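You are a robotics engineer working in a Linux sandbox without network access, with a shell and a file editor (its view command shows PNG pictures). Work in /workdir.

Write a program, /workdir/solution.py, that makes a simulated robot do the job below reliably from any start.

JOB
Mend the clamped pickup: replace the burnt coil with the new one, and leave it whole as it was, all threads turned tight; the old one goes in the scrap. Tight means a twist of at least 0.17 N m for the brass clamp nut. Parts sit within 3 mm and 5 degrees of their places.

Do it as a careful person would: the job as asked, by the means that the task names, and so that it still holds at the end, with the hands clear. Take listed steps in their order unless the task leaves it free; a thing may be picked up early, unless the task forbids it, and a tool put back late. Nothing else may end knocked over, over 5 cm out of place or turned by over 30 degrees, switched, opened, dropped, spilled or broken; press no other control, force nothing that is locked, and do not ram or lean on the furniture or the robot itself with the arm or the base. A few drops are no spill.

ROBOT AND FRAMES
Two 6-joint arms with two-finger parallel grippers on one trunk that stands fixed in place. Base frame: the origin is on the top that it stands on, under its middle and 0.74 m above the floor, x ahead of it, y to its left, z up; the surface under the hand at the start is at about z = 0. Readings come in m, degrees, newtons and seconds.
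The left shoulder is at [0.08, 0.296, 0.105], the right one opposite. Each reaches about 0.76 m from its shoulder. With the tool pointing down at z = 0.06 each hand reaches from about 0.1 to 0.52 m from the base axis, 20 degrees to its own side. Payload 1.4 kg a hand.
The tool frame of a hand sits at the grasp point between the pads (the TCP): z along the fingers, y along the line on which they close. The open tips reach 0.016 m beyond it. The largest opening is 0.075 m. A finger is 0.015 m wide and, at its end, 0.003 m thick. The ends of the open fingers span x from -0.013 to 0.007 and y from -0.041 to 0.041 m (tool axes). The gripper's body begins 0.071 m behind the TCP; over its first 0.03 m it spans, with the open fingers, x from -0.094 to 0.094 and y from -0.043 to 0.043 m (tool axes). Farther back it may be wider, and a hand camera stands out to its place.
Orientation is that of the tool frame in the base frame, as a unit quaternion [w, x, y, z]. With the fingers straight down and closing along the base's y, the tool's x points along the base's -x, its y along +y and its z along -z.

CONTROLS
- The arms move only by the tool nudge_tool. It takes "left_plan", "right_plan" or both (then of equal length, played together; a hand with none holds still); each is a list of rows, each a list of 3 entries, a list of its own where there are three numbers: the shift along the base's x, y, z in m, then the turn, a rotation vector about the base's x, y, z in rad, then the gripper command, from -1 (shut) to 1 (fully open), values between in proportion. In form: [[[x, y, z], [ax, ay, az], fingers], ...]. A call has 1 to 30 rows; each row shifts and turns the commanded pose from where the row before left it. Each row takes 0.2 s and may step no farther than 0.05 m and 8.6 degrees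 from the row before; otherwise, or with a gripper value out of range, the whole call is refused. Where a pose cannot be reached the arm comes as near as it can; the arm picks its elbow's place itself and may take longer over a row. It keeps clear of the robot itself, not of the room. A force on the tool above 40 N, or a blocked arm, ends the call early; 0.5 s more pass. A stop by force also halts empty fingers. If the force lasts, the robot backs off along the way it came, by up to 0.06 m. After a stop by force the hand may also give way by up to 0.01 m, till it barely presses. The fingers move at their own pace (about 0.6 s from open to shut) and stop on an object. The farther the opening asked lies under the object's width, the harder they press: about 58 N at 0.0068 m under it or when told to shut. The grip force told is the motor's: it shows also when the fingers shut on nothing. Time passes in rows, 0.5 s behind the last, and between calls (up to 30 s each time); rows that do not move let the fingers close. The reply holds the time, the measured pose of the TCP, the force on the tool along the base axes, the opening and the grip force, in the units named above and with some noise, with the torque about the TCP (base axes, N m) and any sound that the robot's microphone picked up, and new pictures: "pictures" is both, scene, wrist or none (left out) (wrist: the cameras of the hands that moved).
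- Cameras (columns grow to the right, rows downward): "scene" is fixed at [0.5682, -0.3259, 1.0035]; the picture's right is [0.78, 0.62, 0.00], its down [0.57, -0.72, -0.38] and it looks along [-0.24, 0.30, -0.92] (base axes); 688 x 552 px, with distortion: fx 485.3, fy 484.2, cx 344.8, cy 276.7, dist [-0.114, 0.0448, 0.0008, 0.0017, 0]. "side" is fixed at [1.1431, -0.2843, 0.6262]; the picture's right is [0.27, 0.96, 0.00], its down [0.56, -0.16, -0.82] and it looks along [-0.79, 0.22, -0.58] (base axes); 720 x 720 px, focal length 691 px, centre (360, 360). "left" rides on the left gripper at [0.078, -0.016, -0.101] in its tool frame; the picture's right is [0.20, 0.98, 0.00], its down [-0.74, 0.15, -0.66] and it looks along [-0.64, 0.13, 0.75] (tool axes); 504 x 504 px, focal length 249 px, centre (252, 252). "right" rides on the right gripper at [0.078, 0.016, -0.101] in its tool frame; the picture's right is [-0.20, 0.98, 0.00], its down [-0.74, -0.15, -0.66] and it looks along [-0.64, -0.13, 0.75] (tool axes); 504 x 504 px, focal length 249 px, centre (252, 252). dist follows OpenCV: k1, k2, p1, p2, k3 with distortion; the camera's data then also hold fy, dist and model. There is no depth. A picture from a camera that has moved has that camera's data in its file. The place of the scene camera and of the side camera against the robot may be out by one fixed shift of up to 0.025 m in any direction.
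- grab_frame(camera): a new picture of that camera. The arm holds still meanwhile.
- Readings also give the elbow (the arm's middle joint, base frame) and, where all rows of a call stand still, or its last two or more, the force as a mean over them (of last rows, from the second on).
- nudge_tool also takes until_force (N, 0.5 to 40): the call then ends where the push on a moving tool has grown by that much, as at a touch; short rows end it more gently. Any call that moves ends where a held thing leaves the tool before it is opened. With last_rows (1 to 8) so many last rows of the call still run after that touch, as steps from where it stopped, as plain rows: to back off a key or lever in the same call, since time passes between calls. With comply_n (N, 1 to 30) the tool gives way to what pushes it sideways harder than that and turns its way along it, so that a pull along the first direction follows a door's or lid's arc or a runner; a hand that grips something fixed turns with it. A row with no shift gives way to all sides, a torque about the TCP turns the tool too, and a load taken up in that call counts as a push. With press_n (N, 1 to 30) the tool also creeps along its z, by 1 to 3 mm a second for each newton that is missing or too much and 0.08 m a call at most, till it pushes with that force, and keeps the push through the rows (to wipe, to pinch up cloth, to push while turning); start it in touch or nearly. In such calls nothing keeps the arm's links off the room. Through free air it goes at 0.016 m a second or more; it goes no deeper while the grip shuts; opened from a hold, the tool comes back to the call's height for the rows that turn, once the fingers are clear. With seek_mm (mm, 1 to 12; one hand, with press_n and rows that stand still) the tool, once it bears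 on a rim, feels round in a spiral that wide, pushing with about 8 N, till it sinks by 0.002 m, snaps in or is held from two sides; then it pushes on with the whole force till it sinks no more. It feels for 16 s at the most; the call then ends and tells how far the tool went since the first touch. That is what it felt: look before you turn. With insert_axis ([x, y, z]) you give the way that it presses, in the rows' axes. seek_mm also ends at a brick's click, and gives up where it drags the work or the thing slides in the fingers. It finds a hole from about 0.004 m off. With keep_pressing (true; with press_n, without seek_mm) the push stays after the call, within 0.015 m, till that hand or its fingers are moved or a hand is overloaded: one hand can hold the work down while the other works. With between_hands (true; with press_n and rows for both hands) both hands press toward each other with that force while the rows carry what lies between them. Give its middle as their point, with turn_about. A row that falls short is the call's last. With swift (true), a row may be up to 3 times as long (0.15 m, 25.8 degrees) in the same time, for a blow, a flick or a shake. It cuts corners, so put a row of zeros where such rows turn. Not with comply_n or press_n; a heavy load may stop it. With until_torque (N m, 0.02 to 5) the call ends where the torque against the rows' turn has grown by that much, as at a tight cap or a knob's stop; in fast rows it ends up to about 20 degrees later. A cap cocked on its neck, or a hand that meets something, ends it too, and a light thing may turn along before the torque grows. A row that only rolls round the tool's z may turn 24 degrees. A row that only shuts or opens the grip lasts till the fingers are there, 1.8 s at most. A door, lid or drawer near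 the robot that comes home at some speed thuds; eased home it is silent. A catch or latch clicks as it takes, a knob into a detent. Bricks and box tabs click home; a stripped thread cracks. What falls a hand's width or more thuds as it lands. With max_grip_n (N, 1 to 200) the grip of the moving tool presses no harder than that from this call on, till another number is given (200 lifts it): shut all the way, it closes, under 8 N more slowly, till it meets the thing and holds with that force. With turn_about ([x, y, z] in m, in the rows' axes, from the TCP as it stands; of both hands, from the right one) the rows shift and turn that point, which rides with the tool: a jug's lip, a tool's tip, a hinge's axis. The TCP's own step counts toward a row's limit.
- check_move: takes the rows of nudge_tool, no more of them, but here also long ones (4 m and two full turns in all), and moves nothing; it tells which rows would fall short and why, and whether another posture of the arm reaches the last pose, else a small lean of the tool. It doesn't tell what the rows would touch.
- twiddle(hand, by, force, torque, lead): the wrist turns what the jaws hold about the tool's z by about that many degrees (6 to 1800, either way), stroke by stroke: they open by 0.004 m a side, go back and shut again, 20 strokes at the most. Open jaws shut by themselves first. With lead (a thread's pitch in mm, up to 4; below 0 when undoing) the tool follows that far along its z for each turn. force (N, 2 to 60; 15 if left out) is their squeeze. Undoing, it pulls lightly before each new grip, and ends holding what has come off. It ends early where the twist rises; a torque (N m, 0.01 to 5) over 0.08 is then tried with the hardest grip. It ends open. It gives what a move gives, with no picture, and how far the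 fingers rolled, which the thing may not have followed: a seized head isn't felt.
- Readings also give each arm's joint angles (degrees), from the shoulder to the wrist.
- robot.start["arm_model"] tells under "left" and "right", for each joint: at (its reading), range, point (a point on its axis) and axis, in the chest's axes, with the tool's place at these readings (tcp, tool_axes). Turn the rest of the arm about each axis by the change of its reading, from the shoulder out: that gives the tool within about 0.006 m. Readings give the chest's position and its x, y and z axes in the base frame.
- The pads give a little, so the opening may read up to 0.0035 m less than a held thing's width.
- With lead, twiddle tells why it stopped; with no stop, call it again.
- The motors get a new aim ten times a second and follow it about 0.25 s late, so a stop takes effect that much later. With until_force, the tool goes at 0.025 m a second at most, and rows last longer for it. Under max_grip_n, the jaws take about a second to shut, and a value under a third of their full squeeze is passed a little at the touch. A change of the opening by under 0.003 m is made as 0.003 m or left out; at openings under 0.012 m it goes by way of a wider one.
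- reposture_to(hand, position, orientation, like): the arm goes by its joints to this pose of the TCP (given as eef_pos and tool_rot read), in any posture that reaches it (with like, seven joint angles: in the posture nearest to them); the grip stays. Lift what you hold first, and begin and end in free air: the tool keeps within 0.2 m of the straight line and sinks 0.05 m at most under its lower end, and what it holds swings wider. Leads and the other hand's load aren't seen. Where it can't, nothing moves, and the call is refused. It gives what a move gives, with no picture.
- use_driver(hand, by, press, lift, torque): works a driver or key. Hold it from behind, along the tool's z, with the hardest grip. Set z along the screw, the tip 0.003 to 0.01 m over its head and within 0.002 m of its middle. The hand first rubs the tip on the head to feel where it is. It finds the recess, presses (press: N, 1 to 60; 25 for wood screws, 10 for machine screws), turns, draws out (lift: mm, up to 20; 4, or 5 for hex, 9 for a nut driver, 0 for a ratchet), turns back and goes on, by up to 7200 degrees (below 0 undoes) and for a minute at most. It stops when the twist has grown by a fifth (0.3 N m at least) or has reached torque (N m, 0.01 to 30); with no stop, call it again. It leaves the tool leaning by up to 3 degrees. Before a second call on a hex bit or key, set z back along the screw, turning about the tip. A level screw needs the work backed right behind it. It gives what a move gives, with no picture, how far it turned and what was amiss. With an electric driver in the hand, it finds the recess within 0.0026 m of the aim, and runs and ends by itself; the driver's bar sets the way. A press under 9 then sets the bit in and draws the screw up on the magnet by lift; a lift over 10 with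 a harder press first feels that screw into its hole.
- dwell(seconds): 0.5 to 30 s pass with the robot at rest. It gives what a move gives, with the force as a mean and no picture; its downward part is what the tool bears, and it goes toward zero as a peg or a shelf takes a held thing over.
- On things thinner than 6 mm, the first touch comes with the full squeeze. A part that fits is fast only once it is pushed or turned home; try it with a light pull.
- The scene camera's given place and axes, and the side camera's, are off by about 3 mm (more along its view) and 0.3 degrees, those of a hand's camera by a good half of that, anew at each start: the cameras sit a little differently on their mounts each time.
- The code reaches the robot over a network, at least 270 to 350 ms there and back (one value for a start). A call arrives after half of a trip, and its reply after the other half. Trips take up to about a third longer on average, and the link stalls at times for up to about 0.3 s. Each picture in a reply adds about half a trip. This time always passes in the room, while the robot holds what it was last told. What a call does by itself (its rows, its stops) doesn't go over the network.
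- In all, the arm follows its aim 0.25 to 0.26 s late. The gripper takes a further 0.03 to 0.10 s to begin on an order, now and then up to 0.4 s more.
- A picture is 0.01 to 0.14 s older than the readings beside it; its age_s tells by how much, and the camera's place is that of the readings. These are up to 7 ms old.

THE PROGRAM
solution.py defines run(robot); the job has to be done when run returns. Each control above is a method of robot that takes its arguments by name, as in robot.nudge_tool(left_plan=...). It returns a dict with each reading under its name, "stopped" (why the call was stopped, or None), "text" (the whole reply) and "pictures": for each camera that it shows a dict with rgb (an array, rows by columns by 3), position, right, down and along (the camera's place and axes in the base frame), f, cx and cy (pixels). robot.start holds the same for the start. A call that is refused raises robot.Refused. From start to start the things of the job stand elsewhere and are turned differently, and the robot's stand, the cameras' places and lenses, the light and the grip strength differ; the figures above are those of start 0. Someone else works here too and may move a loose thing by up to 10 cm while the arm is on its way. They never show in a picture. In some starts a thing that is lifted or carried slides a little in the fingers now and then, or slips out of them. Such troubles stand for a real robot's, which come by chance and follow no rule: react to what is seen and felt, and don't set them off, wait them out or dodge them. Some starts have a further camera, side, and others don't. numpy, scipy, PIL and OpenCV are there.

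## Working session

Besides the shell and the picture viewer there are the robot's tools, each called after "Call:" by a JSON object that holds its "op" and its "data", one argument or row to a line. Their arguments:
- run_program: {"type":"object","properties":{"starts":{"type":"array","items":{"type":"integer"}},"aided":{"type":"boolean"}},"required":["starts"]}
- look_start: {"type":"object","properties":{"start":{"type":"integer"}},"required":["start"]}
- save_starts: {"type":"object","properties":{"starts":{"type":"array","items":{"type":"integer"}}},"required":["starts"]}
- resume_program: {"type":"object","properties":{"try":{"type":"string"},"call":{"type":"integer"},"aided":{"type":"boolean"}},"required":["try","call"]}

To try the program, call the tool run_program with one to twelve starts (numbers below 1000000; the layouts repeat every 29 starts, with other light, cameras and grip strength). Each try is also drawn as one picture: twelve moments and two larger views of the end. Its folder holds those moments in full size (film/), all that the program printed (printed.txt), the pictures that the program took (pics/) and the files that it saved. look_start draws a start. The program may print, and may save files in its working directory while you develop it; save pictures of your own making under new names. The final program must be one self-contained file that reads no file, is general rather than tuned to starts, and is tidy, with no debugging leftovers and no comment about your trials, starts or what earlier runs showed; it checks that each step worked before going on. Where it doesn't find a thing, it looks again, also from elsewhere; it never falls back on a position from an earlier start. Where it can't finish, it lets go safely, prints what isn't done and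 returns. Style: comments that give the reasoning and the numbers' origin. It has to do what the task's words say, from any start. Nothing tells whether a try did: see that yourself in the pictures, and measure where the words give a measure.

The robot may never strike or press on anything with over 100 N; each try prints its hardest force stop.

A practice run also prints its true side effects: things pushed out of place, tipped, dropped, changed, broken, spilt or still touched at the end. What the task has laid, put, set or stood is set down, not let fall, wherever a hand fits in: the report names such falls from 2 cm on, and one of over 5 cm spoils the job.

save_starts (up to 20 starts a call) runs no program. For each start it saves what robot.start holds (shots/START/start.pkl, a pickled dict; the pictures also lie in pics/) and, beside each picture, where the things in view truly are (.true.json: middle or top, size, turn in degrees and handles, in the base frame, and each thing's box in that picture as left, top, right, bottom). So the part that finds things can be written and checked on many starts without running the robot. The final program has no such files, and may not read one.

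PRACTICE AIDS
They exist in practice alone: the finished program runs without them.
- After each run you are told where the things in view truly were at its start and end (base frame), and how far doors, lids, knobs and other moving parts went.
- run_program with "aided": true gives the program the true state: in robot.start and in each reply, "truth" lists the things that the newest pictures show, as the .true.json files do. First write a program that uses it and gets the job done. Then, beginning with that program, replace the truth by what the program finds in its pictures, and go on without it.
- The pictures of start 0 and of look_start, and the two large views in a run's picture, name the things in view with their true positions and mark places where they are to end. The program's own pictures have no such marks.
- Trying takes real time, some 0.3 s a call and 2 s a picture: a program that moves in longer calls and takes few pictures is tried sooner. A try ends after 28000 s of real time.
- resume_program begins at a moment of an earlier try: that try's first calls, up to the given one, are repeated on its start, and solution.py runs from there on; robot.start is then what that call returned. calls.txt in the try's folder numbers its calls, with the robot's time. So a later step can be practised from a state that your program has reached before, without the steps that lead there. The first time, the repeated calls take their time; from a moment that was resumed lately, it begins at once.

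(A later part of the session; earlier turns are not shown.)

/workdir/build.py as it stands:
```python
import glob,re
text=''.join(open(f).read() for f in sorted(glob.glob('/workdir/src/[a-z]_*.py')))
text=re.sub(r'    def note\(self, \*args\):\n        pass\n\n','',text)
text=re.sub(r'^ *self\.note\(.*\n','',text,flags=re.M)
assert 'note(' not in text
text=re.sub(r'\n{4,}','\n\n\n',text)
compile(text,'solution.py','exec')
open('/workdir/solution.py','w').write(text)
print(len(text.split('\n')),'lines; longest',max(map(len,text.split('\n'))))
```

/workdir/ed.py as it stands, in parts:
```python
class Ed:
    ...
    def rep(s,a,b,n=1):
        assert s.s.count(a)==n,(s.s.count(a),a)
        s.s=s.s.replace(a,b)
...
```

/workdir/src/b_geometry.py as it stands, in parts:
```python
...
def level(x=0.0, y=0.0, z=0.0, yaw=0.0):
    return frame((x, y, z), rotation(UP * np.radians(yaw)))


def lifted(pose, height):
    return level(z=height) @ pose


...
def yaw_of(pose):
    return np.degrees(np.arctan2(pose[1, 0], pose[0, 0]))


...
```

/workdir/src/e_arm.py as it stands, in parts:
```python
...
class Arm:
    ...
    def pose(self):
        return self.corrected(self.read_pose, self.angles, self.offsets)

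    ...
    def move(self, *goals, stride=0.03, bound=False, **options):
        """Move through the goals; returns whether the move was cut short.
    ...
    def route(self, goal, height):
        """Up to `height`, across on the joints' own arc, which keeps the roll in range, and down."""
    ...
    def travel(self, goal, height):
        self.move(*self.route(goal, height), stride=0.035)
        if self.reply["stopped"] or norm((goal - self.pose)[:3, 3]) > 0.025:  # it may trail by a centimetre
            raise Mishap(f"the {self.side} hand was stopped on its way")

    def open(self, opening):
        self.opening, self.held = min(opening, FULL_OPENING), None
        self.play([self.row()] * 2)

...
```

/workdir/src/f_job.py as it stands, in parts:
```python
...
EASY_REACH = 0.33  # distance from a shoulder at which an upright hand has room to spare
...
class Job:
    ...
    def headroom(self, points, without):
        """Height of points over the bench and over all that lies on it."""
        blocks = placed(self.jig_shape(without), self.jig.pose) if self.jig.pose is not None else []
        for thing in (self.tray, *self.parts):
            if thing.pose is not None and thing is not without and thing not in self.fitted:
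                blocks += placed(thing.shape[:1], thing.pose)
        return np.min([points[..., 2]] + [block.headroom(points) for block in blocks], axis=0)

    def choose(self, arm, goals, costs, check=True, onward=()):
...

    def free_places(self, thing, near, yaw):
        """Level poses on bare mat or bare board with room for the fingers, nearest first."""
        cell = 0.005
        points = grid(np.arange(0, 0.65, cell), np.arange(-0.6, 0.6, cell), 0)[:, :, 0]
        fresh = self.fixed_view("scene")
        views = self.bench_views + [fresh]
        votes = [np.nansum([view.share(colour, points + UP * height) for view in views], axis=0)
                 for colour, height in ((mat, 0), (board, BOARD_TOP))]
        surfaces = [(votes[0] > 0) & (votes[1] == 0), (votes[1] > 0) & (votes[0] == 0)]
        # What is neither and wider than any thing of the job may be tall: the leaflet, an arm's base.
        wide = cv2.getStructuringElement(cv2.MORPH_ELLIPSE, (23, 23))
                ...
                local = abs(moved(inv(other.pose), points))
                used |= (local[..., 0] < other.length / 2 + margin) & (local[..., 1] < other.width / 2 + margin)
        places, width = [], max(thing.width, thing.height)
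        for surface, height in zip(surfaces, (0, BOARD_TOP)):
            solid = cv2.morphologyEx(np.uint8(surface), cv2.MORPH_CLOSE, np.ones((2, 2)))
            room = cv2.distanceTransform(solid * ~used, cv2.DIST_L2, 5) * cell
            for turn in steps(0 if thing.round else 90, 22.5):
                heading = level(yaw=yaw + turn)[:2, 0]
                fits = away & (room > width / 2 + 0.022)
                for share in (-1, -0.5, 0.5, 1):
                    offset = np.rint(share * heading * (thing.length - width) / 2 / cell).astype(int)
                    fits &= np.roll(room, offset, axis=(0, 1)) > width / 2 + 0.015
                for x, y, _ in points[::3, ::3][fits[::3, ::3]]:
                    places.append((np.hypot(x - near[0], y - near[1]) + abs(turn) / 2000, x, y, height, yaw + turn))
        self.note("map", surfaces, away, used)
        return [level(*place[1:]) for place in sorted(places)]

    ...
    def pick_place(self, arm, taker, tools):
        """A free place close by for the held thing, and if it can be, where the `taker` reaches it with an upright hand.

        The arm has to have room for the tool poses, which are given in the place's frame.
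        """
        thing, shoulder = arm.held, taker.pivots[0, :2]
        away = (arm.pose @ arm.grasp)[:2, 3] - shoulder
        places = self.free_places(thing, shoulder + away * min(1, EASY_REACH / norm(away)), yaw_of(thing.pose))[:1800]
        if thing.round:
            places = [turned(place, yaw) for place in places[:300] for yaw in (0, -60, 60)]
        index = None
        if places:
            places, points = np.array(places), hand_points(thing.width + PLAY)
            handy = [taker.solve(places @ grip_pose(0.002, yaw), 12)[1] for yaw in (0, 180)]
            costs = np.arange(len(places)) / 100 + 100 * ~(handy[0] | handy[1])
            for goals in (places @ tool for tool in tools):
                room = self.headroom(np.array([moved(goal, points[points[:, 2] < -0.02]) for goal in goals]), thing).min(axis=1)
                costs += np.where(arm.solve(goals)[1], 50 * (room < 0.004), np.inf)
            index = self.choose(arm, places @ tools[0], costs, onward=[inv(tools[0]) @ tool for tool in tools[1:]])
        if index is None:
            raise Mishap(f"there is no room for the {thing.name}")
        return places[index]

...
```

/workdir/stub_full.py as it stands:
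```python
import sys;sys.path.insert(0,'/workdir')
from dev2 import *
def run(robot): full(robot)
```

```bash
cd /workdir && cat src/d_vision.py; cat lg.sh ed.py stub_drops.py stub_resume.py
```

```text
# ---------------------------------------------------------------- seeing

EDGE_DIRECTIONS = 12
STRONG_EDGE = 12.0  # grey levels a pixel; the grain and the mat's mottle stay under about 8


def camera_pose(picture):
    left, _, right = np.linalg.svd(np.array([picture["right"], picture["down"], picture["along"]], float).T)
    return frame(picture["position"], left @ right)


class View:
    """A picture with the pose that its camera is believed to have had."""

    def __init__(self, picture, pose):
        self.image, self.pose = picture["rgb"].astype(np.float32), pose
        self.focal = np.array([picture["f"], picture.get("fy", picture["f"])])
        self.centre = np.array([picture["cx"], picture["cy"]]) - 0.5
        self.distortion = picture.get("dist")
        self.clear = np.pad(np.ones(np.array(self.image.shape[:2]) - 6, np.uint8), 3)

    def pixels(self, points):
        local = moved(inv(self.pose), points)
        flat = np.clip(local[..., :2] / np.maximum(local[..., 2:], 1e-3), -1.5, 1.5)
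        if self.distortion is not None:
            k1, k2, p1, p2, k3 = self.distortion
            x, y = flat[..., :1], flat[..., 1:]
            r = x * x + y * y
            skew = [2 * p1 * x * y + p2 * (r + 2 * x * x), p1 * (r + 2 * y * y) + 2 * p2 * x * y]
            flat = flat * (1 + r * (k1 + r * (k2 + r * k3))) + np.concatenate(skew, axis=-1)
        return flat * self.focal + self.centre

    def cells(self, points):
        """Row and column of each point; what is out of the picture falls on its blanked border."""
        pixels = np.clip(np.rint(self.pixels(points)), 0, np.array(self.clear.shape[::-1]) - 1).astype(int)
        return pixels[..., 1], pixels[..., 0]

    def blank(self, polygon):
        corners = np.rint(self.pixels(polygon)).astype(np.int32)
        cv2.fillPoly(self.clear, [corners], 0)
        cv2.polylines(self.clear, [corners], True, 0, 7)

    def trace(self, pose, points, directions):
        """Pixels of edge points, with the edges' unit normals there."""
        pixels = self.pixels(moved(pose, points))
        along = self.pixels(moved(pose, points + 1e-4 * directions)) - pixels
        return pixels, along[:, ::-1] * [-1, 1] / (norm(along, axis=1, keepdims=True) + 1e-12)

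    def nearest_edges(self, pixels, normals, reach):
        """Distance along each normal to the likeliest edge within `reach` pixels, and its strength."""
        offsets = steps(reach + 1, 0.5)
        line = pixels[:, None] + offsets[:, None] * normals[:, None]
        profile = 0
        for side in (-1, 0, 1):
            places = (line + side * (normals[:, ::-1] * [1, -1])[:, None]).astype(np.float32)
            profile += cv2.remap(self.image, places, None, cv2.INTER_CUBIC, borderMode=cv2.BORDER_REPLICATE) / 3
        slope = norm(profile[:, 2:] - profile[:, :-2], axis=2)
        before, here, after, offsets = slope[:, :-2], slope[:, 1:-1], slope[:, 2:], offsets[2:-2]
        merit = (here >= before) * (here > after) * np.minimum(here, 80) ** 0.7 * np.exp(-(offsets / reach) ** 2)
        best = np.arange(len(pixels)), merit.argmax(axis=1)
        bend = np.minimum(before[best] - 2 * here[best] + after[best], -1e-6)
        found = merit[best] > 0
        return (offsets[best[1]] + 0.25 * (before[best] - after[best]) / bend) * found, here[best] * found

    @cached_property
    def edge_maps(self):
        """For each direction, how surely an edge with that normal passes near each pixel."""
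        smooth = cv2.GaussianBlur(self.image, (0, 0), 1)
        right, down = cv2.Sobel(smooth, -1, 1, 0) / 8, cv2.Sobel(smooth, -1, 0, 1) / 8
        angles = np.arange(EDGE_DIRECTIONS, dtype=np.float32) * np.pi / EDGE_DIRECTIONS
        maps = np.array([norm(right * np.cos(angle) + down * np.sin(angle), axis=2) for angle in angles])
        maps = np.clip((maps - 2) / 10, 0, 1) * (maps / (maps.max(axis=0) + 1e-6)) ** 8
        maps = np.array([cv2.GaussianBlur(cv2.dilate(one, np.ones((3, 3))), (0, 0), 1.5) for one in maps])
        return np.where(self.clear, maps, 0.25)

    @cached_property
    def colours(self):
        """Log of red and of blue over green, and the brightness, each against the green mat's."""
        image = cv2.GaussianBlur(self.image, (0, 0), 0.8) + 4
        red, blue = np.log(image[..., 0] / image[..., 1]), np.log(image[..., 2] / image[..., 1])
        light = image.max(axis=2)
        # Colour casts run from blue to yellow, so they leave the sum of the two nearly alone.
        mat = (red + blue < -0.11) & (abs(red - blue) < 0.22) & (red < -0.02) & (light > 50)
        if mat.sum() < 2000:
            return red + 0.11, blue + 0.09, light / 130
        return red - np.median(red[mat]), blue - np.median(blue[mat]), light / np.median(light[mat])

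    def share(self, colour, points):
        """Whether each point has the colour (1 or 0); not a number where it is out of sight."""
        cells = self.cells(points)
        return np.where(self.clear[cells], colour(*(layer[cells] for layer in self.colours)), np.nan)


def likely_poses(view, shape, guess, doubt, others=(), count=4):
    """Try a grid of poses within two standard deviations and keep those with most edges in place."""
    pixel = norm(guess[:3, 3] - view.pose[:3, 3]) / view.focal[0]
    step = max(3 * pixel, doubt[:2].min() / 9)
    shifts = grid(*map(steps, 2 * doubt[:3], (step, step, 2 * step))).reshape(-1, 3) @ guess[:3, :3].T
    turns = grid(*map(steps, 2 * doubt[3:], np.radians((7, 5, 3.5)))).reshape(-1, 3)
    points, directions = outline_of(shape, guess, view.pose[:3, 3], others)
    found = []
    for turn in turns if len(points) else ():
        pose = guess @ frame(axes=rotation(turn))
        few = slice(None, None, 1 + len(points) // 100)
        _, normals = view.trace(pose, points[few], directions[few])
        bins = np.rint(np.arctan2(normals[:, 1], normals[:, 0]) / np.pi * EDGE_DIRECTIONS).astype(int)
        rows, columns = view.cells(moved(pose, points[few]) + shifts[:, None])
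        merit = view.edge_maps[bins % EDGE_DIRECTIONS, rows, columns].mean(axis=1)
        found.append((merit.max(), frame(shifts[merit.argmax()]) @ pose))
    return [pose for _, pose in sorted(found, key=lambda pair: -pair[0])[:count]]


def fit(view, shape, start, guess, doubt, others=(), reaches=(6, 4, 3, 2, 1.5, 1.5)):
    """Pull a shape's edges onto the picture's; returns the pose and the share of edges that match."""
    pose = start
    for reach in reaches:
        points, directions = outline_of(shape, pose, view.pose[:3, 3], others)
        seen = view.clear[view.cells(moved(pose, points))] > 0
        if seen.sum() < max(15, 0.25 * len(points)):
            return pose, 0.0
        points = points[seen]
        pixels, normals = view.trace(pose, points, directions[seen])
        gaps, strength = view.nearest_edges(pixels, normals, reach)
        slopes = np.stack([np.sum((view.pixels(moved(pose @ twist(1e-5 * axis), points)) - pixels) * normals, axis=1)
                           for axis in np.eye(6)], axis=1) / 1e-5
        strayed, change = untwist(inv(guess) @ pose), np.zeros(6)
        for _ in range(6):
            weights = np.clip((strength - 8) / 30, 0, 1) / (1 + ((gaps - slopes @ change) / (0.3 * reach)) ** 2) ** 2
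            change = np.linalg.solve(slopes.T * weights @ slopes + np.diag(doubt ** -2.0),
                                     slopes.T @ (weights * gaps) - strayed / doubt ** 2)
        pose = pose @ twist(change)
    return pose, np.mean((abs(gaps - slopes @ change) < 1) & (strength > STRONG_EDGE))


def locate(view, shape, guess, doubt, others=()):
    starts = [guess] + likely_poses(view, shape, guess, doubt, others)
    return max((fit(view, shape, start, guess, doubt, others) for start in starts), key=lambda pair: pair[1])


def colour_match(view, thing, pose):
    """How much more of the thing's colour shows just inside its top rim than just outside."""
    block = thing.shape[0]
    inside, outside = (view.share(thing.colour, moved(pose, block.points + UP * block.top + gap * block.normals))
                       for gap in (-0.003, 0.005))
    return max(0, np.nansum(inside - outside)) / max(10, np.isfinite(inside - outside).sum())


def is_phantom(view, thing, pose, blocks):
    """Whether a fit lacks the thing's colour, or the blocks' edges that it should hide show through it."""
    top = grid(steps(thing.length / 2 - 0.003, 0.002), steps(thing.width / 2 - 0.003, 0.002), thing.height)
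    coloured = view.share(thing.colour, moved(pose, top))
    if np.nansum(coloured) <= 0.2 * np.isfinite(coloured).sum():  # glare may leave no more than a fifth
        return True
    eye = view.pose[:3, 3]
    points, directions = outline_of(blocks, np.eye(4), eye)
    behind = np.any([block.hides(eye, points, -0.002) for block in placed(thing.shape, pose)], axis=0)
    behind &= view.clear[view.cells(points)] > 0
    if behind.sum() < 20:
        return False
    gaps, strength = view.nearest_edges(*view.trace(np.eye(4), points[behind], directions[behind]), 2)
    return np.mean((abs(gaps) < 1) & (strength > STRONG_EDGE)) > 0.5


def patches(view, thing, low, high, count, floor=0.0):
    """Level poses between two corners where a patch of the thing's size and colour lies at height `floor`."""
    cell, ring = 0.004, 0.014
    points = grid(np.arange(low[0], high[0], cell), np.arange(low[1], high[1], cell), floor + thing.height)[:, :, 0]
    foreign = np.nan_to_num(view.share(not_bench, points), nan=0.5).astype(np.float32)
    own = np.nan_to_num(view.share(thing.colour, points), nan=0.2).astype(np.float32)
    window = grid(*[steps(thing.length / 2 + 2 * ring, cell)] * 2, 0)[:, :, 0]
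    yaws, merits = np.arange(0, 1 if thing.round else 180, 7.5), []
    for yaw in yaws:
        outside = (abs(moved(level(yaw=-yaw), window))[..., :2] - [thing.length / 2, thing.width / 2]).max(axis=2)
        box, border = outside < 0, (outside > cell) & (outside < cell + ring)
        merits.append(cv2.filter2D(0.6 * own + 0.4 * foreign, -1, box / box.sum())
                      - cv2.filter2D(0.4 * own + 0.3 * foreign, -1, border / border.sum()))
    best, merit, found = np.argmax(merits, axis=0), np.max(merits, axis=0), []
    for _ in range(count):
        index = np.unravel_index(merit.argmax(), merit.shape)
        found.append((level(*points[index][:2], floor, yaws[best[index]]), merit[index]))
        merit[norm(points - points[index], axis=2) < 0.6 * thing.length] = -1
    return found


#!/bin/bash
# lg.sh run from to [pattern]
awk -v a=$2 -v b=$3 '{ if (match($0,/\[[0-9]+\]/)) n=substr($0,RSTART+1,RLENGTH-2)+0; if (n>=a && n<=b) print }' runs/$1/log.txt | grep -E "${4:-.}" | sed -E -e 's/ t=[0-9.]+//' -e 's/ M=\[[^]]*\]//' -e 's/<attempt//; s/<run//' -e 's/stopped in row ([0-9]+) \([a-z ]*\): (the )?(.{14}).*/STOP\1 \3/' -e 's/  +/ /g' | cut -c1-${W:-140}
class Ed:
    def __init__(s,p): s.p=p; s.s=open(p).read()
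    def rep(s,a,b,n=1):
        assert s.s.count(a)==n,(s.s.count(a),a)
        s.s=s.s.replace(a,b)
    def between(s,start,end,new):
        assert s.s.count(start)==1,(s.s.count(start),start)
        i=s.s.index(start); j=s.s.index(end,i+1) if end else len(s.s)
        s.s=s.s[:i]+new+s.s[j:]
    def __enter__(s): return s
    def __exit__(s,t,v,tb):
        if t is None: open(s.p,'w').write(s.s)
import sys;sys.path.insert(0,'/workdir')
from dev2 import *
import json
def run(robot):
    run,n,seed,names,tilt=json.load(open('/workdir/drops.json'))
    job=load(robot,run,n);arm=job.arm;rng=np.random.default_rng(seed)
    def truth(part):
        key={'clamp nut':'nut','clamp bar':'bar'}.get(part.name,part.name)
        return [(np.round(moved(inv(job.jig.pose),t['centre'])*1000).astype(int).tolist(),round(wrapped(t['yaw']-yaw_of(job.jig.pose))),t.get('tilt')) for t in job.robot.truth if key in t['name']]
    for name in names:
        part=job.nuts[0] if name=='nut' else getattr(job,name);first=[1];n0=job.robot.n
        def step():
            job.fetch(arm,part)
            if first:
                first.pop();log('=== DROP',name)
                for _ in range(50):
                    lean=rng.uniform(-tilt,tilt)
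                    goal=job.jig.pose@level(rng.uniform(-.05,.05),rng.uniform(-.09,.09),0.085,rng.choice([0,180])+rng.uniform(-30,30))@frame(axes=rotation([np.radians(lean),0,0]))@inv(arm.grasp)
                    if arm.solve([goal])[1][0] and arm.is_clear(goal): break
                arm.travel(goal,TRAVEL+0.01)
                arm.opening=part.width+0.008
                try: arm.play([arm.row()]*3);arm.opening=0;arm.play([arm.row()]*4)
                finally: job.robot.grab_frame(camera='scene');a=truth(part);job.robot.grab_frame(camera=arm.side);first.clear();step.fell=a or truth(part);log('   FELL',step.fell)
        try:
            job.attempt(step);job.robot.grab_frame(camera=arm.side);print(name,n0,'fell',step.fell,'held',truth(part),'calls',job.robot.n-n0);job.attempt(lambda:arm.held and job.park(arm,arm))
        except Exception as e:
            import traceback;log(traceback.format_exc());print(name,n0,'fell',getattr(step,'fell',0),'FAILED',repr(e))
            job.clear_hands()
        save(job,name)
    job.withdraw()
import sys;sys.path.insert(0,'/workdir')
from dev2 import *
import json
def run(robot):
    s=os.getcwd().split('start')[-1];run,n,first,*last=json.load(open('/workdir/resume.json'))[s]
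    full(robot,load(robot,run,n),first,*last)
```

```bash
cd /workdir && W=170 ./lg.sh 030_start64 999 1075 | cut -c1-190
```

```text
 [999] see clamp bar 1.12 at [315.5 344.4 -2.1] yaw 124.8 tilt 0.5
=== state 999 bar
[1002] travel<clasp<take l p=[328.3 340.3 70. ] F=[0.1, 0.8, 0.3] w=0.0434 j7=-54.9 el=113.7 stops so far: 1, the hardest at 40 N
 [1003] see clamp bar 1.13 at [315.6 343.5 -2.8] yaw 124.8 tilt 0.4
[1004] settle<clasp<take l p=[329. 337.9 34.2] F=[-0.3, 0.6, 0.8] w=0.0434 j7=-54.5 el=119.6 stops so far: 1, the hardest at 40 N
 [1005] see clamp bar 1.12 at [315.2 343.2 -2.4] yaw 124.7 tilt 0.5
[1006] settle<clasp<take l p=[330. 338. 16.6] F=[2.5, 0.6, 3.1] w=0.0434 j7=-54.1 el=122.0 stops so far: 1, the hardest at 40 N
[1007] shut<clasp<take l p=[328.8 338.2 16. ] F=[-2.3, 0.2, 2.5] w=0.0213 j7=-54.0 el=122.2 stops so far: 1, the hardest at 40 N
[1008] lift<take<fetch l p=[328.4 337.7 39. ] F=[0.9, 0.0, -2.3] w=0.0213 j7=-53.7 el=119.0 stops so far: 1, the hardest at 40 N
 [1009] held clamp bar 0.92 at [314.5 343.1 19.7] yaw 124.7 tilt 0.9
=== DROP bar
[1011] travel<step l p=[187.2 318.7 105. ] F=[1.2, 0.3, 0.0] w=0.0213 j7=-38.7 el=129.1 stops so far: 1, the hardest at 40 N
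[1012] step l p=[187.1 318.6 105. ] F=[0.8, 0.1, 0.2] w=0.0294 j7=-38.7 el=129.1 stops so far: 1, the hardest at 40 N
[1013] step l p=[186.8 318.7 105. ] F=[0.5, -0.1, -0.6] w=0.0 j7=-38.6 el=129.2 stops so far: 1, the hardest at 40 N
 FELL [([-10, 54, 5], 176, 0)]
 MISHAP the clamp bar slipped out of the fingers
[1016] open<clear_hands<recover l p=[186.8 318.8 105. ] F=[-0.8, 0.5, -0.2] w=0.0465 j7=-38.6 el=129.2 stops so far: 1, the hardest at 40 N
[1018] travel<overlook<trace l p=[230.4 339.5 126.8] F=[-1.4, -1.4, -1.8] w=0.0465 j7=-11.8 el=116.9 stops so far: 1, the hardest at 40 N
 [1019] see jig 0.93 at [216.8 345.5 0.1] yaw 117.4 tilt 0.3
 [1019] see clamp bar 1.12 at [158.2 316.6 -3.8] yaw 113.3 tilt 3.4
[1022] travel<clasp<take l p=[166.5 301. 83.4] F=[-0.4, -0.1, -0.5] w=0.0434 j7=-36.7 el=134.2 stops so far: 1, the hardest at 40 N
 [1023] see clamp bar 1.12 at [154.5 318.1 -4.2] yaw 113.1 tilt 5.9
[1024] drag_clear<clasp<take l p=[167.7 308.5 66.2] F=[1.2, -0.3, 1.3] w=0.0092 j7=-46.3 el=140.7 left hand out of reach, approached as far as the arm can: row 3 (row 3: 
[1025] settle<drag_clear<clasp l p=[166.5 310.9 30.2] F=[0.6, -1.0, 0.3] w=0.0 j7=-53.0 el=150.0 stops so far: 1, the hardest at 40 N
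[1026] drag_clear<clasp<take l p=[184.7 311.9 26.1] F=[-2.9, -0.7, 5.4] w=0.0 j7=-55.0 el=147.1 stops so far: 1, the hardest at 40 N
[1027] drag_clear<clasp<take l p=[198.5 309.8 75.3] F=[-0.5, -1.0, -0.8] w=0.0 j7=-55.3 el=136.7 stops so far: 1, the hardest at 40 N
[1028] open<drag_clear<clasp l p=[198.8 309.9 75.8] F=[-0.8, -0.3, -1.1] w=0.0434 j7=-55.5 el=136.5 stops so far: 1, the hardest at 40 N
 [1029] see clamp bar 1.15 at [170. 316.9 -4.4] yaw 114.4 tilt 3.1
[1030] drag_clear<clasp<take l p=[178.8 309.1 53.9] F=[-0.2, 0.8, -1.3] w=0.009 j7=-54.4 el=143.6 stops so far: 1, the hardest at 40 N
[1031] settle<drag_clear<clasp l p=[181.8 309. 28.4] F=[-0.8, 0.4, 0.5] w=0.0 j7=-54.1 el=148.8 stops so far: 1, the hardest at 40 N
[1032] drag_clear<clasp<take l p=[200.8 310.3 26.4] F=[-3.7, -1.6, 1.8] w=0.0 j7=-55.3 el=145.0 stops so far: 1, the hardest at 40 N
[1033] drag_clear<clasp<take l p=[212.6 308.9 75.2] F=[0.1, -1.3, -0.3] w=0.0 j7=-56.1 el=134.9 stops so far: 1, the hardest at 40 N
[1034] open<drag_clear<clasp l p=[212.9 310.2 76.2] F=[1.6, -1.2, 0.3] w=0.0437 j7=-56.1 el=134.9 stops so far: 1, the hardest at 40 N
 [1035] see clamp bar 1.10 at [174.9 318.1 -4.4] yaw 116.1 tilt 10.7
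[1036] drag_clear<clasp<take l p=[186. 312.1 53. ] F=[-0.1, 1.2, -0.8] w=0.0031 j7=-55.7 el=142.9 stops so far: 1, the hardest at 40 N
[1037] settle<drag_clear<clasp l p=[188.8 310.9 29.1] F=[2.0, 1.0, 0.0] w=0.0 j7=-55.1 el=147.7 stops so far: 1, the hardest at 40 N
[1038] drag_clear<clasp<take l p=[200.9 312.2 25.8] F=[-6.2, -0.5, 0.2] w=0.0 j7=-55.4 el=144.1 stops so far: 1, the hardest at 40 N
[1039] drag_clear<clasp<take l p=[219.5 309.2 74.1] F=[0.0, -1.6, -1.1] w=0.0 j7=-56.0 el=134.2 stops so far: 1, the hardest at 40 N
[1040] open<drag_clear<clasp l p=[220.6 310. 74.8] F=[-0.7, 0.1, -1.3] w=0.0437 j7=-56.0 el=134.1 stops so far: 1, the hardest at 40 N
 [1041] see clamp bar 1.12 at [180. 318.7 -1.1] yaw 117.1 tilt 10.1
[1042] settle<clasp<take l p=[186. 303. 46.9] F=[0.9, -1.2, 0.9] w=0.0437 j7=-28.1 el=148.0 left hand out of reach, approached as far as the arm can: row 4 (row 4: the ar
 MISHAP the left hand was stopped short of its aim
[1043] clear_hands<recover l p=[186.5 302. 102.6] F=[-1.1, -0.8, -1.7] w=0.0437 j7=-27.9 el=135.8 stops so far: 1, the hardest at 40 N
[1044] check left hand would fall short: row 3 (row 3: the arm would meet the robot's body; short by 0.067 m and 0.0 degrees; no clear posture reaches the last pose from 
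[1045] check left hand would fall short: row 3 (row 3: the arm would meet the robot's body; short by 0.069 m and 0.0 degrees; no clear posture reaches the last pose from 
[1046] check left hand would fall short: row 3 (row 3: the arm would meet the robot's body; short by 0.053 m and 0.0 degrees; no clear posture reaches the last pose from 
[1047] check left hand would fall short: row 1, 2, 3 (row 1: the arm would meet the robot's body; short by 0.033 m and 63.0 degrees; no clear posture reaches the last pos
[1048] check left hand would fall short: row 1, 2, 3 (row 1: the arm would meet the robot's body; short by 0.025 m and 69.0 degrees; no clear posture reaches the last pos
[1049] check left hand would fall short: row 2, 3 (row 2: the arm would meet the robot's body; short by 0.007 m and 5.0 degrees; no clear posture reaches the last pose fr
[1050] check left hand would fall short: row 3 (row 3: the arm would meet the robot's body; short by 0.056 m and 0.0 degrees; no clear posture reaches the last pose from 
[1051] check left hand would fall short: row 1, 2, 3 (row 1: the arm would meet the robot's body; short by 0.033 m and 63.0 degrees; no clear posture reaches the last pos
[1052] check left hand would fall short: row 1, 2, 3 (row 1: the arm would meet the robot's body; short by 0.025 m and 69.0 degrees; no clear posture reaches the last pos
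[1053] check left hand would fall short: row 3 (row 3: the arm would meet the robot's body; short by 0.044 m and 0.0 degrees; no clear posture reaches the last pose from 
[1054] check left hand would fall short: row 2, 3 (row 2: the arm would meet the robot's body; short by 0.007 m and 5.0 degrees; no clear posture reaches the last pose fr
[1055] check left hand would fall short: row 1, 2, 3 (row 1: the arm would meet the robot's body; short by 0.029 m and 62.0 degrees; no clear posture reaches the last pos
[1056] check left hand would fall short: row 3 (row 3: the arm would meet the robot's body; short by 0.07 m and 0.0 degrees; no clear posture reaches the last pose from h
[1057] check left hand would fall short: row 3 (row 3: the arm would meet the robot's body; short by 0.045 m and 0.0 degrees; no clear posture reaches the last pose from 
[1058] check left hand would fall short: row 1, 2, 3 (row 1: the arm would meet the robot's body; short by 0.035 m and 59.0 degrees; no clear posture reaches the last pos
[1059] check left hand would fall short: row 1, 2, 3 (row 1: the arm would meet the robot's body; short by 0.025 m and 68.0 degrees; another posture of the arm reaches th
[1060] check left hand would fall short: row 3 (row 3: the arm would meet the robot's body; short by 0.072 m and 0.0 degrees; no clear posture reaches the last pose from 
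[1062] check left hand would fall short: row 3 (row 3: the arm would meet the robot's body; short by 0.067 m and 0.0 degrees; no clear posture reaches the last pose from 
[1063] check left hand would fall short: row 3 (row 3: the arm would meet the robot's body; short by 0.069 m and 0.0 degrees; no clear posture reaches the last pose from 
[1064] check left hand would fall short: row 3 (row 3: the arm would meet the robot's body; short by 0.053 m and 0.0 degrees; no clear posture reaches the last pose from 
[1065] check left hand would fall short: row 1, 2, 3 (row 1: the arm would meet the robot's body; short by 0.033 m and 63.0 degrees; no clear posture reaches the last pos
[1066] check left hand would fall short: row 1, 2, 3 (row 1: the arm would meet the robot's body; short by 0.025 m and 69.0 degrees; no clear posture reaches the last pos
[1067] check left hand would fall short: row 2, 3 (row 2: the arm would meet the robot's body; short by 0.007 m and 5.0 degrees; no clear posture reaches the last pose fr
[1068] check left hand would fall short: row 3 (row 3: the arm would meet the robot's body; short by 0.056 m and 0.0 degrees; no clear posture reaches the last pose from 
[1069] check left hand would fall short: row 1, 2, 3 (row 1: the arm would meet the robot's body; short by 0.033 m and 63.0 degrees; no clear posture reaches the last pos
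[1070] check left hand would fall short: row 1, 2, 3 (row 1: the arm would meet the robot's body; short by 0.025 m and 69.0 degrees; no clear posture reaches the last pos
[1071] check left hand would fall short: row 3 (row 3: the arm would meet the robot's body; short by 0.044 m and 0.0 degrees; no clear posture reaches the last pose from 
[1072] check left hand would fall short: row 2, 3 (row 2: the arm would meet the robot's body; short by 0.007 m and 5.0 degrees; no clear posture reaches the last pose fr
[1073] check left hand would fall short: row 1, 2, 3 (row 1: the arm would meet the robot's body; short by 0.029 m and 62.0 degrees; no clear posture reaches the last pos
[1074] check left hand would fall short: row 3 (row 3: the arm would meet the robot's body; short by 0.07 m and 0.0 degrees; no clear posture reaches the last pose from h
[1075] check left hand would fall short: row 3 (row 3: the arm would meet the robot's body; short by 0.045 m and 0.0 degrees; no clear posture reaches the last pose from 
```

```bash
cd /workdir && cat runs/030_start64/printed.txt; grep -n "MISHAP" runs/030_start64/log.txt | tail -30
```

```text
Trying again: the cover slipped out of the fingers.
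cover 308 fell [([41, -82, 15], -18, 17)] held [([113, -119, 21], -18, 0)] calls 55
Trying again: the cover slipped out of the fingers.
Trying again: the fingers missed the cover.
cover 371 fell [([48, -126, 13], -155, 162)] held [([35, -217, 23], 7, 0)] calls 111
Trying again: the cover slipped out of the fingers.
Trying again: the fingers missed the cover.
cover 490 fell [([-14, -76, 15], 180, 159)] held [([151, -80, 24], 17, 0)] calls 141
Trying again: the clamp nut slipped out of the fingers.
Trying again: the clamp nut is out of reach.
Trying again: the clamp nut is out of reach.
Trying again: the clamp nut is out of reach.
Trying again: the clamp nut is out of reach.
Trying again: the clamp nut is out of reach.
Trying again: the clamp nut is out of reach.
nut 639 fell [([126, -7, 5], 31, 0), ([4, 75, 12], 9, 90)] FAILED Mishap('the clamp nut is out of reach')
Trying again: the clamp nut is out of reach.
Trying again: the clamp nut is out of reach.
Trying again: the clamp nut is out of reach.
Trying again: the clamp nut is out of reach.
Trying again: the clamp nut is out of reach.
Trying again: the clamp nut is out of reach.
Trying again: the clamp nut is out of reach.
nut 785 fell 0 FAILED Mishap('the clamp nut is out of reach')
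Trying again: the clamp bar slipped out of the fingers.
bar 950 fell [([5, -72, 5], -172, 180)] held [([-1, -82, 30], -172, 180)] calls 41
Trying again: the clamp bar slipped out of the fingers.
Trying again: the left hand was stopped short of its aim.
Trying again: the left hand was stopped short of its aim.
Trying again: the left hand was stopped on its way.
Trying again: the left hand was stopped on its way.
Trying again: the left hand was stopped on its way.
Trying again: the left hand was stopped on its way.
bar 999 fell [([-10, 54, 5], 176, 0)] FAILED Mishap('the left hand was stopped on its way')
Trying again: the left hand was stopped on its way.
Trying again: the left hand was stopped on its way.
Trying again: the left hand was stopped on its way.
Trying again: the left hand was stopped on its way.
Trying again: the burnt coil slipped out of the fingers.
burnt 1283 fell [([27, -62, 18], 156, 27)] held [([26, -62, 30], 155, 24)] calls 51
Trying again: the burnt coil slipped out of the fingers.
Trying again: the burnt coil is out of reach.
Trying again: the burnt coil is out of reach.
Trying again: the left hand was stopped on its way.
Trying again: the left hand was stopped on its way.
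Trying again: the left hand was stopped on its way.
Trying again: the left hand was stopped on its way.
burnt 1342 fell [([-50, 64, 12], 0, 22)] FAILED Mishap('the left hand was stopped on its way')
493:      MISHAP the clamp nut is out of reach
513:      MISHAP the clamp nut is out of reach
533:      MISHAP the clamp nut is out of reach
552:      MISHAP the clamp nut is out of reach
572:      MISHAP the clamp nut is out of reach
593:      MISHAP the clamp nut is out of reach
612:      MISHAP the clamp nut is out of reach
631:      MISHAP the clamp nut is out of reach
659:      MISHAP the clamp bar slipped out of the fingers
702:      MISHAP the clamp bar slipped out of the fingers
728:      MISHAP the left hand was stopped short of its aim
787:      MISHAP the left hand was stopped short of its aim
802:      MISHAP the left hand was stopped on its way
851:      MISHAP the left hand was stopped on its way
889:      MISHAP the left hand was stopped on its way
931:      MISHAP the left hand was stopped on its way
963:      MISHAP the left hand was stopped on its way
990:      MISHAP the left hand was stopped on its way
994:      MISHAP the left hand was stopped on its way
998:      MISHAP the left hand was stopped on its way
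1002:      MISHAP the left hand was stopped on its way
1021:      MISHAP the burnt coil slipped out of the fingers
1059:      MISHAP the burnt coil slipped out of the fingers
1105:      MISHAP the burnt coil is out of reach
1150:      MISHAP the burnt coil is out of reach
1193:      MISHAP the left hand was stopped on its way
1233:      MISHAP the left hand was stopped on its way
1273:      MISHAP the left hand was stopped on its way
1313:      MISHAP the left hand was stopped on its way
1353:      MISHAP the left hand was stopped on its way
```

```bash
cd /workdir && sed -n 783,803p runs/030_start64/log.txt | cut -c1-420; echo ....; sed -n 846,852p runs/030_start64/log.txt | cut -c1-420;  echo ....; sed -n 985,1004p runs/030_start64/log.txt | cut -c1-420; echo; sed -n 1186,1194p runs/030_start64/log.txt | cut -c1-420
```

```text
   [1099] see clamp bar 1.14 at [178.3 321.   -1.8] yaw 118.0 tilt 8.8
[1100] settle<clasp<take t=2020.7 l p=[185.3 309.7  46.3] F=[1.3, 0.4, 1.5] M=[-0.02, 0.04, -0.04] w=0.0442 j7=-44.6 el=148.0 stops so far: 1, the hardest at 40 N
   [1101] see clamp bar 1.17 at [177.6 320.   -1.5] yaw 117.6 tilt 0.2
[1102] settle<clasp<take t=2023.9 l p=[188.6 313.6  33.6] F=[-0.3, -0.4, 4.5] M=[-0.01, 0.0, -0.01] w=0.0442 j7=-49.8 el=148.2 stops so far: 2, the hardest at 42 N stopped in row 3 (left hand): the force on the tool passed its limit at 42 N (the readings are from after the stop); the commanded pose is now the measured one
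      MISHAP the left hand was stopped short of its aim
[1103] clear_hands<recover<attempt t=2026.5 l p=[187.1 313.4 104.3] F=[-0.6, 1.1, -1.7] M=[-0.03, -0.01, -0.01] w=0.0442 j7=-49.6 el=132.7 stops so far: 2, the hardest at 42 N
[1104] check left hand would fall short: row 3 (row 3: the arm would meet the robot's body; short by 0.059 m and 0.0 degrees; no clear posture reaches the last pose from here; it does with the tool turned by [-6.0, 13.0, -6.0] degrees about the base axes)
[1105] check left hand would fall short: row 3 (row 3: the arm would meet the robot's body; short by 0.05 m and 0.0 degrees; no clear posture reaches the last pose from here; it does with the tool turned by [-8.0, 13.0, 1.0] degrees about the base axes)
[1107] check left hand would fall short: row 3 (row 3: the arm would meet the robot's body; short by 0.059 m and 0.0 degrees; no clear posture reaches the last pose from here; it does with the tool turned by [-6.0, 13.0, -6.0] degrees about the base axes)
[1108] check left hand would fall short: row 3 (row 3: the arm would meet the robot's body; short by 0.05 m and 0.0 degrees; no clear posture reaches the last pose from here; it does with the tool turned by [-8.0, 13.0, 1.0] degrees about the base axes)
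[1110] travel<clasp<take t=2031.1 l p=[182.7 305.7  86.6] F=[1.1, -1.6, 0.5] M=[-0.03, 0.08, -0.02] w=0.0442 j7=-31.7 el=137.7 stops so far: 2, the hardest at 42 N
   [1111] see clamp bar 1.19 at [176.9 320.3  -2.5] yaw 117.8 tilt 0.4
[1112] drag_clear<clasp<take t=2034.1 l p=[189.9 313.8  54.9] F=[-0.7, 1.5, -0.6] M=[0.0, 0.05, 0.02] w=0.0011 j7=-50.2 el=141.9 stops so far: 2, the hardest at 42 N
[1113] settle<drag_clear<clasp t=2035.6 l p=[190.5 312.5  30.5] F=[-1.5, 1.4, 1.8] M=[0.01, 0.05, -0.03] w=0.0011 j7=-50.4 el=146.7 stops so far: 2, the hardest at 42 N
[1114] drag_clear<clasp<take t=2039.9 l p=[199.1 313.   25.8] F=[-6.2, 1.2, 1.5] M=[0.03, -0.04, -0.03] w=0.0006 j7=-50.5 el=143.3 stops so far: 2, the hardest at 42 N
[1115] drag_clear<clasp<take t=2041.3 l p=[220.1 310.2  74.8] F=[-0.2, 0.9, -1.1] M=[-0.05, -0.02, 0.04] w=0.0011 j7=-51.2 el=133.4 stops so far: 2, the hardest at 42 N
[1116] open<drag_clear<clasp t=2042.9 l p=[220.6 311.5  75.2] F=[0.1, 0.2, 0.2] M=[0.03, -0.02, -0.01] w=0.0437 j7=-51.3 el=133.3 stops so far: 2, the hardest at 42 N
   [1117] see clamp bar 1.10 at [180.2 322.2   2.1] yaw 117.7 tilt 15.2
[1118] travel<clasp<take t=2071.9 l p=[163.3 327.  107.4] F=[2.0, 0.3, 0.5] M=[-0.02, -0.03, 0.01] w=0.0437 j7=-21.0 el=131.1 left hand out of reach, approached as far as the arm can: row 13 (row 13: the arm would meet the robot's body; short by 0.003 m and 6.0 degrees) stops so far: 2, the hardest at 42 N
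      MISHAP the left hand was stopped on its way
[1119] check left hand would fall short: row 1, 2, 3 (row 1: the arm would meet the robot's body; short by 0.022 m and 54.0 degrees; no clear posture reaches the last pose from here; it does with the tool turned by [-23.0, 10.0, -17.0] degrees about the base axes)
....
[1164] drag_clear<clasp<take t=2119.1 l p=[193.1 315.9  32.5] F=[1.4, 2.1, 3.2] M=[0.13, -0.02, 0.01] w=0.0 j7=91.6 el=152.4 left hand out of reach, approached as far as the arm can: row 13 (row 13: the arm would meet the robot's body; short by 0.001 m and 0.0 degrees) stops so far: 2, the hardest at 42 N
[1165] drag_clear<clasp<take t=2120.6 l p=[185.7 310.6  78.9] F=[-1.1, -0.3, -0.6] M=[-0.02, -0.05, 0.01] w=0.0 j7=92.0 el=141.9 stops so far: 2, the hardest at 42 N
[1166] open<drag_clear<clasp t=2122.2 l p=[185.6 311.5  79. ] F=[-0.1, -1.5, -0.4] M=[0.03, -0.02, -0.01] w=0.0437 j7=91.9 el=141.9 stops so far: 2, the hardest at 42 N
   [1167] see clamp bar 1.18 at [178.7 317.6  -3.2] yaw 118.4 tilt 2.3
[1168] travel<clasp<take t=2154.3 l p=[151.9 299.4 107.9] F=[0.6, -0.1, 0.2] M=[-0.03, 0.05, 0.04] w=0.0437 j7=7.3 el=133.5 left hand out of reach, approached as far as the arm can: row 27 (row 27: the arm would meet the robot's body; short by 0.001 m and 3.0 degrees) stops so far: 2, the hardest at 42 N
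      MISHAP the left hand was stopped on its way
[1169] check left hand would fall short: row 1, 2, 3 (row 1: the arm would meet the robot's body; short by 0.023 m and 31.0 degrees; another posture of the arm reaches the last pose)
....

=== state 1283 bar
[1284] check left hand would fall short: row 1 (row 1: the arm would meet the robot's body; short by 0.116 m and 32.0 degrees; another posture of the arm reaches the last pose)
[1285] check left hand would fall short: row 1 (row 1: the arm would meet the robot's body; short by 0.116 m and 32.0 degrees; another posture of the arm reaches the last pose)
[1286] travel<clasp<take t=2231.8 l p=[152.  302.6 106.5] F=[-0.6, 0.0, -1.4] M=[-0.02, 0.0, -0.01] w=0.0526 j7=4.6 el=132.6 left hand out of reach, approached as far as the arm can: row 1 (row 1: the arm would meet the robot's body; short by 0.017 m and 6.0 degrees) stops so far: 2, the hardest at 42 N
      MISHAP the left hand was stopped on its way
[1287] check left hand would fall short: row 1 (row 1: the arm would meet the robot's body; short by 0.116 m and 32.0 degrees; another posture of the arm reaches the last pose)
[1288] check left hand would fall short: row 1 (row 1: the arm would meet the robot's body; short by 0.116 m and 32.0 degrees; another posture of the arm reaches the last pose)
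[1289] travel<clasp<take t=2233.7 l p=[152.  302.6 106.5] F=[-0.4, 1.2, -0.1] M=[-0.05, 0.02, 0.02] w=0.0526 j7=4.6 el=132.5 left hand out of reach, approached as far as the arm can: row 1 (row 1: the arm would meet the robot's body; short by 0.018 m and 6.0 degrees) stops so far: 2, the hardest at 42 N
      MISHAP the left hand was stopped on its way
[1290] check left hand would fall short: row 1 (row 1: the arm would meet the robot's body; short by 0.116 m and 32.0 degrees; another posture of the arm reaches the last pose)
[1291] check left hand would fall short: row 1 (row 1: the arm would meet the robot's body; short by 0.116 m and 32.0 degrees; another posture of the arm reaches the last pose)
[1292] travel<clasp<take t=2235.7 l p=[152.1 302.6 106.6] F=[-0.4, 0.0, -0.1] M=[-0.04, -0.03, -0.03] w=0.0526 j7=4.6 el=132.5 left hand out of reach, approached as far as the arm can: row 1 (row 1: the arm would meet the robot's body; short by 0.018 m and 6.0 degrees) stops so far: 2, the hardest at 42 N
      MISHAP the left hand was stopped on its way
[1293] check left hand would fall short: row 1 (row 1: the arm would meet the robot's body; short by 0.116 m and 32.0 degrees; another posture of the arm reaches the last pose)
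[1294] check left hand would fall short: row 1 (row 1: the arm would meet the robot's body; short by 0.116 m and 32.0 degrees; another posture of the arm reaches the last pose)
[1295] travel<clasp<take t=2237.6 l p=[152.1 302.6 106.6] F=[-0.5, -0.6, -0.4] M=[0.0, 0.02, -0.01] w=0.0526 j7=4.6 el=132.5 left hand out of reach, approached as far as the arm can: row 1 (row 1: the arm would meet the robot's body; short by 0.018 m and 6.0 degrees) stops so far: 2, the hardest at 42 N
      MISHAP the left hand was stopped on its way
[1296] check left hand would fall short: row 1, 2, 3 (row 1: the arm would meet the robot's body; short by 0.116 m and 32.0 degrees; another posture of the arm reaches the last pose)
[1298] check left hand would fall short: row 1, 2, 3 (row 1: the arm would meet the robot's body; short by 0.116 m and 32.0 degrees; another posture of the arm reaches the last pose)

[1486] check left hand would fall short: row 2, 3 (row 2: the arm would meet the robot's body; short by 0.011 m and 19.0 degrees; no clear posture reaches the last pose from here; it does with the tool turned by [-24.0, 4.0, -17.0] degrees about the base axes)
[1487] check left hand would fall short: row 3 (row 3: the arm would meet the robot's body; short by 0.076 m and 0.0 degrees; no clear posture reaches the last pose from here; it does with the tool turned by [-15.0, 26.0, -3.0] degrees about the base axes)
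[1488] check left hand would fall short: row 2, 3 (row 2: the arm would meet the robot's body; short by 0.009 m and 13.0 degrees; no clear posture reaches the last pose from here)
[1489] check left hand would fall short: row 3 (row 3: the arm would meet the robot's body; short by 0.075 m and 0.0 degrees; no clear posture reaches the last pose from here; it does with the tool turned by [12.0, 27.0, -6.0] degrees about the base axes)
[1491] travel<clasp<take t=2458.4 l p=[170.  252.2  71.9] F=[-0.6, 0.1, 1.0] M=[-0.03, 0.07, 0.02] w=0.0524 j7=0.3 el=125.5 stops so far: 2, the hardest at 42 N
   [1492] see burnt coil 1.13 at [169.8 280.1   6. ] yaw 118.3 tilt 20.1
[1493] travel<clasp<take t=2461.7 l p=[165.  260.4  97.8] F=[0.8, -0.7, 1.7] M=[-0.02, 0.04, 0.02] w=0.0524 j7=-3.9 el=130.7 left hand out of reach, approached as far as the arm can: row 6 (row 6: the arm would meet the robot's body; short by 0.002 m and 6.0 degrees) stops so far: 2, the hardest at 42 N
      MISHAP the left hand was stopped on its way
[1494] check left hand would fall short: row 2, 3 (row 2: the arm would meet the robot's body; short by 0.011 m and 6.0 degrees; no clear posture reaches the last pose from here; it does with the tool turned by [-15.0, 26.0, -3.0] degrees about the base axes)
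```

```bash
cd /workdir && cat > /tmp/e1.py <<'EOF'
from ed import Ed
with Ed('src/e_arm.py') as e:
    e.rep('''        self.move(*self.route(goal, height), stride=0.035)
        if self.reply["stopped"] or''','''        self.move(*self.route(goal, height), stride=0.035)
        if "robot's body" in self.reply["text"]:  # farther ahead there is room to swing round
            ahead = level(x=0.08)
            start, end = (lifted(pose, max(0, height - pose[2, 3])) for pose in (self.pose, goal))
            if not self.move(start, ahead @ start):
                self.move(*self.route(ahead @ end, height), end, goal)
        if self.reply["stopped"] or''')
with Ed('src/f_job.py') as e:
    e.rep('''        return np.min([points[..., 2]] + [block.headroom(points) for block in blocks], axis=0)
''','''        bench = min(0, without.pose[2, 3])  # the arm's errors can make it seem a little lower
        return np.min([points[..., 2] - bench] + [block.headroom(points) for block in blocks], axis=0)
''')
    e.rep('''    def free_places(self, thing, near, yaw):
        """Level poses on bare mat or bare board with room for the fingers, nearest first."""
''','''    def free_places(self, thing, near, yaw, beyond=0.0):
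        """Level poses on bare mat or bare board with room for the fingers, nearest first.

        Those with so much more room `beyond` both ends of the thing come before all others.
        """
''')
    e.rep('''                fits = away & (room > width / 2 + 0.022)
                for share in (-1, -0.5, 0.5, 1):
                    offset = np.rint(share * heading * (thing.length - width) / 2 / cell).astype(int)
                    fits &= np.roll(room, offset, axis=(0, 1)) > width / 2 + 0.015
                for x, y, _ in points[::3, ::3][fits[::3, ::3]]:
                    places.append((np.hypot(x - near[0], y - near[1]) + abs(turn) / 2000, x, y, height, yaw + turn))
''','''                fits, roomy = (np.min([np.roll(room, np.rint(along * heading / cell).astype(int), axis=(0, 1))
                                       for along in np.linspace(-reach, reach, 9)], axis=0) > width / 2 + 0.015
                               for reach in (thing.length - width) / 2 + np.array([0, beyond]))
                fits &= away & (room > width / 2 + 0.022)
                for (x, y, _), is_roomy in zip(points[::3, ::3][fits[::3, ::3]], roomy[::3, ::3][fits[::3, ::3]]):
                    places.append((np.hypot(x - near[0], y - near[1]) + abs(turn) / 2000 - is_roomy, x, y, height, yaw + turn))
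''')
    e.rep('''        places = self.free_places(thing, shoulder + away * min(1, EASY_REACH / norm(away)), yaw_of(thing.pose))[:1800]
''','''        near = shoulder + away * min(1, EASY_REACH / norm(away))
        places = self.free_places(thing, near, yaw_of(thing.pose), 0.1 * (len(tools) > 1))[:1800]
''')
EOF
python3 /tmp/e1.py 2>&1 || PYTHONPATH=. python3 /tmp/e1.py; grep -n "headroom(" src/f_job.py; python3 build.py
```

```text
253:    def headroom(self, points, without):
260:        return np.min([points[..., 2] - bench] + [block.headroom(points) for block in blocks], axis=0)
293:        room = self.headroom(np.array([moved(goal, points[points[:, 2] < 0.01]) for goal in goals]), thing).min(axis=1)
370:            room = self.headroom(moved(goal, hand_points(arm.opening)), thing).min()
399:                    key=lambda shift: np.mean(self.headroom(np.array([needed + shift / 2, needed + shift]), part) > 0))
465:                room = self.headroom(np.array([moved(goal, points[points[:, 2] < -0.02]) for goal in goals]), thing).min(axis=1)
1727 lines; longest 131
```

```bash
cd /workdir && cp stub_full.py solution.py
```

```text
(no output)
```

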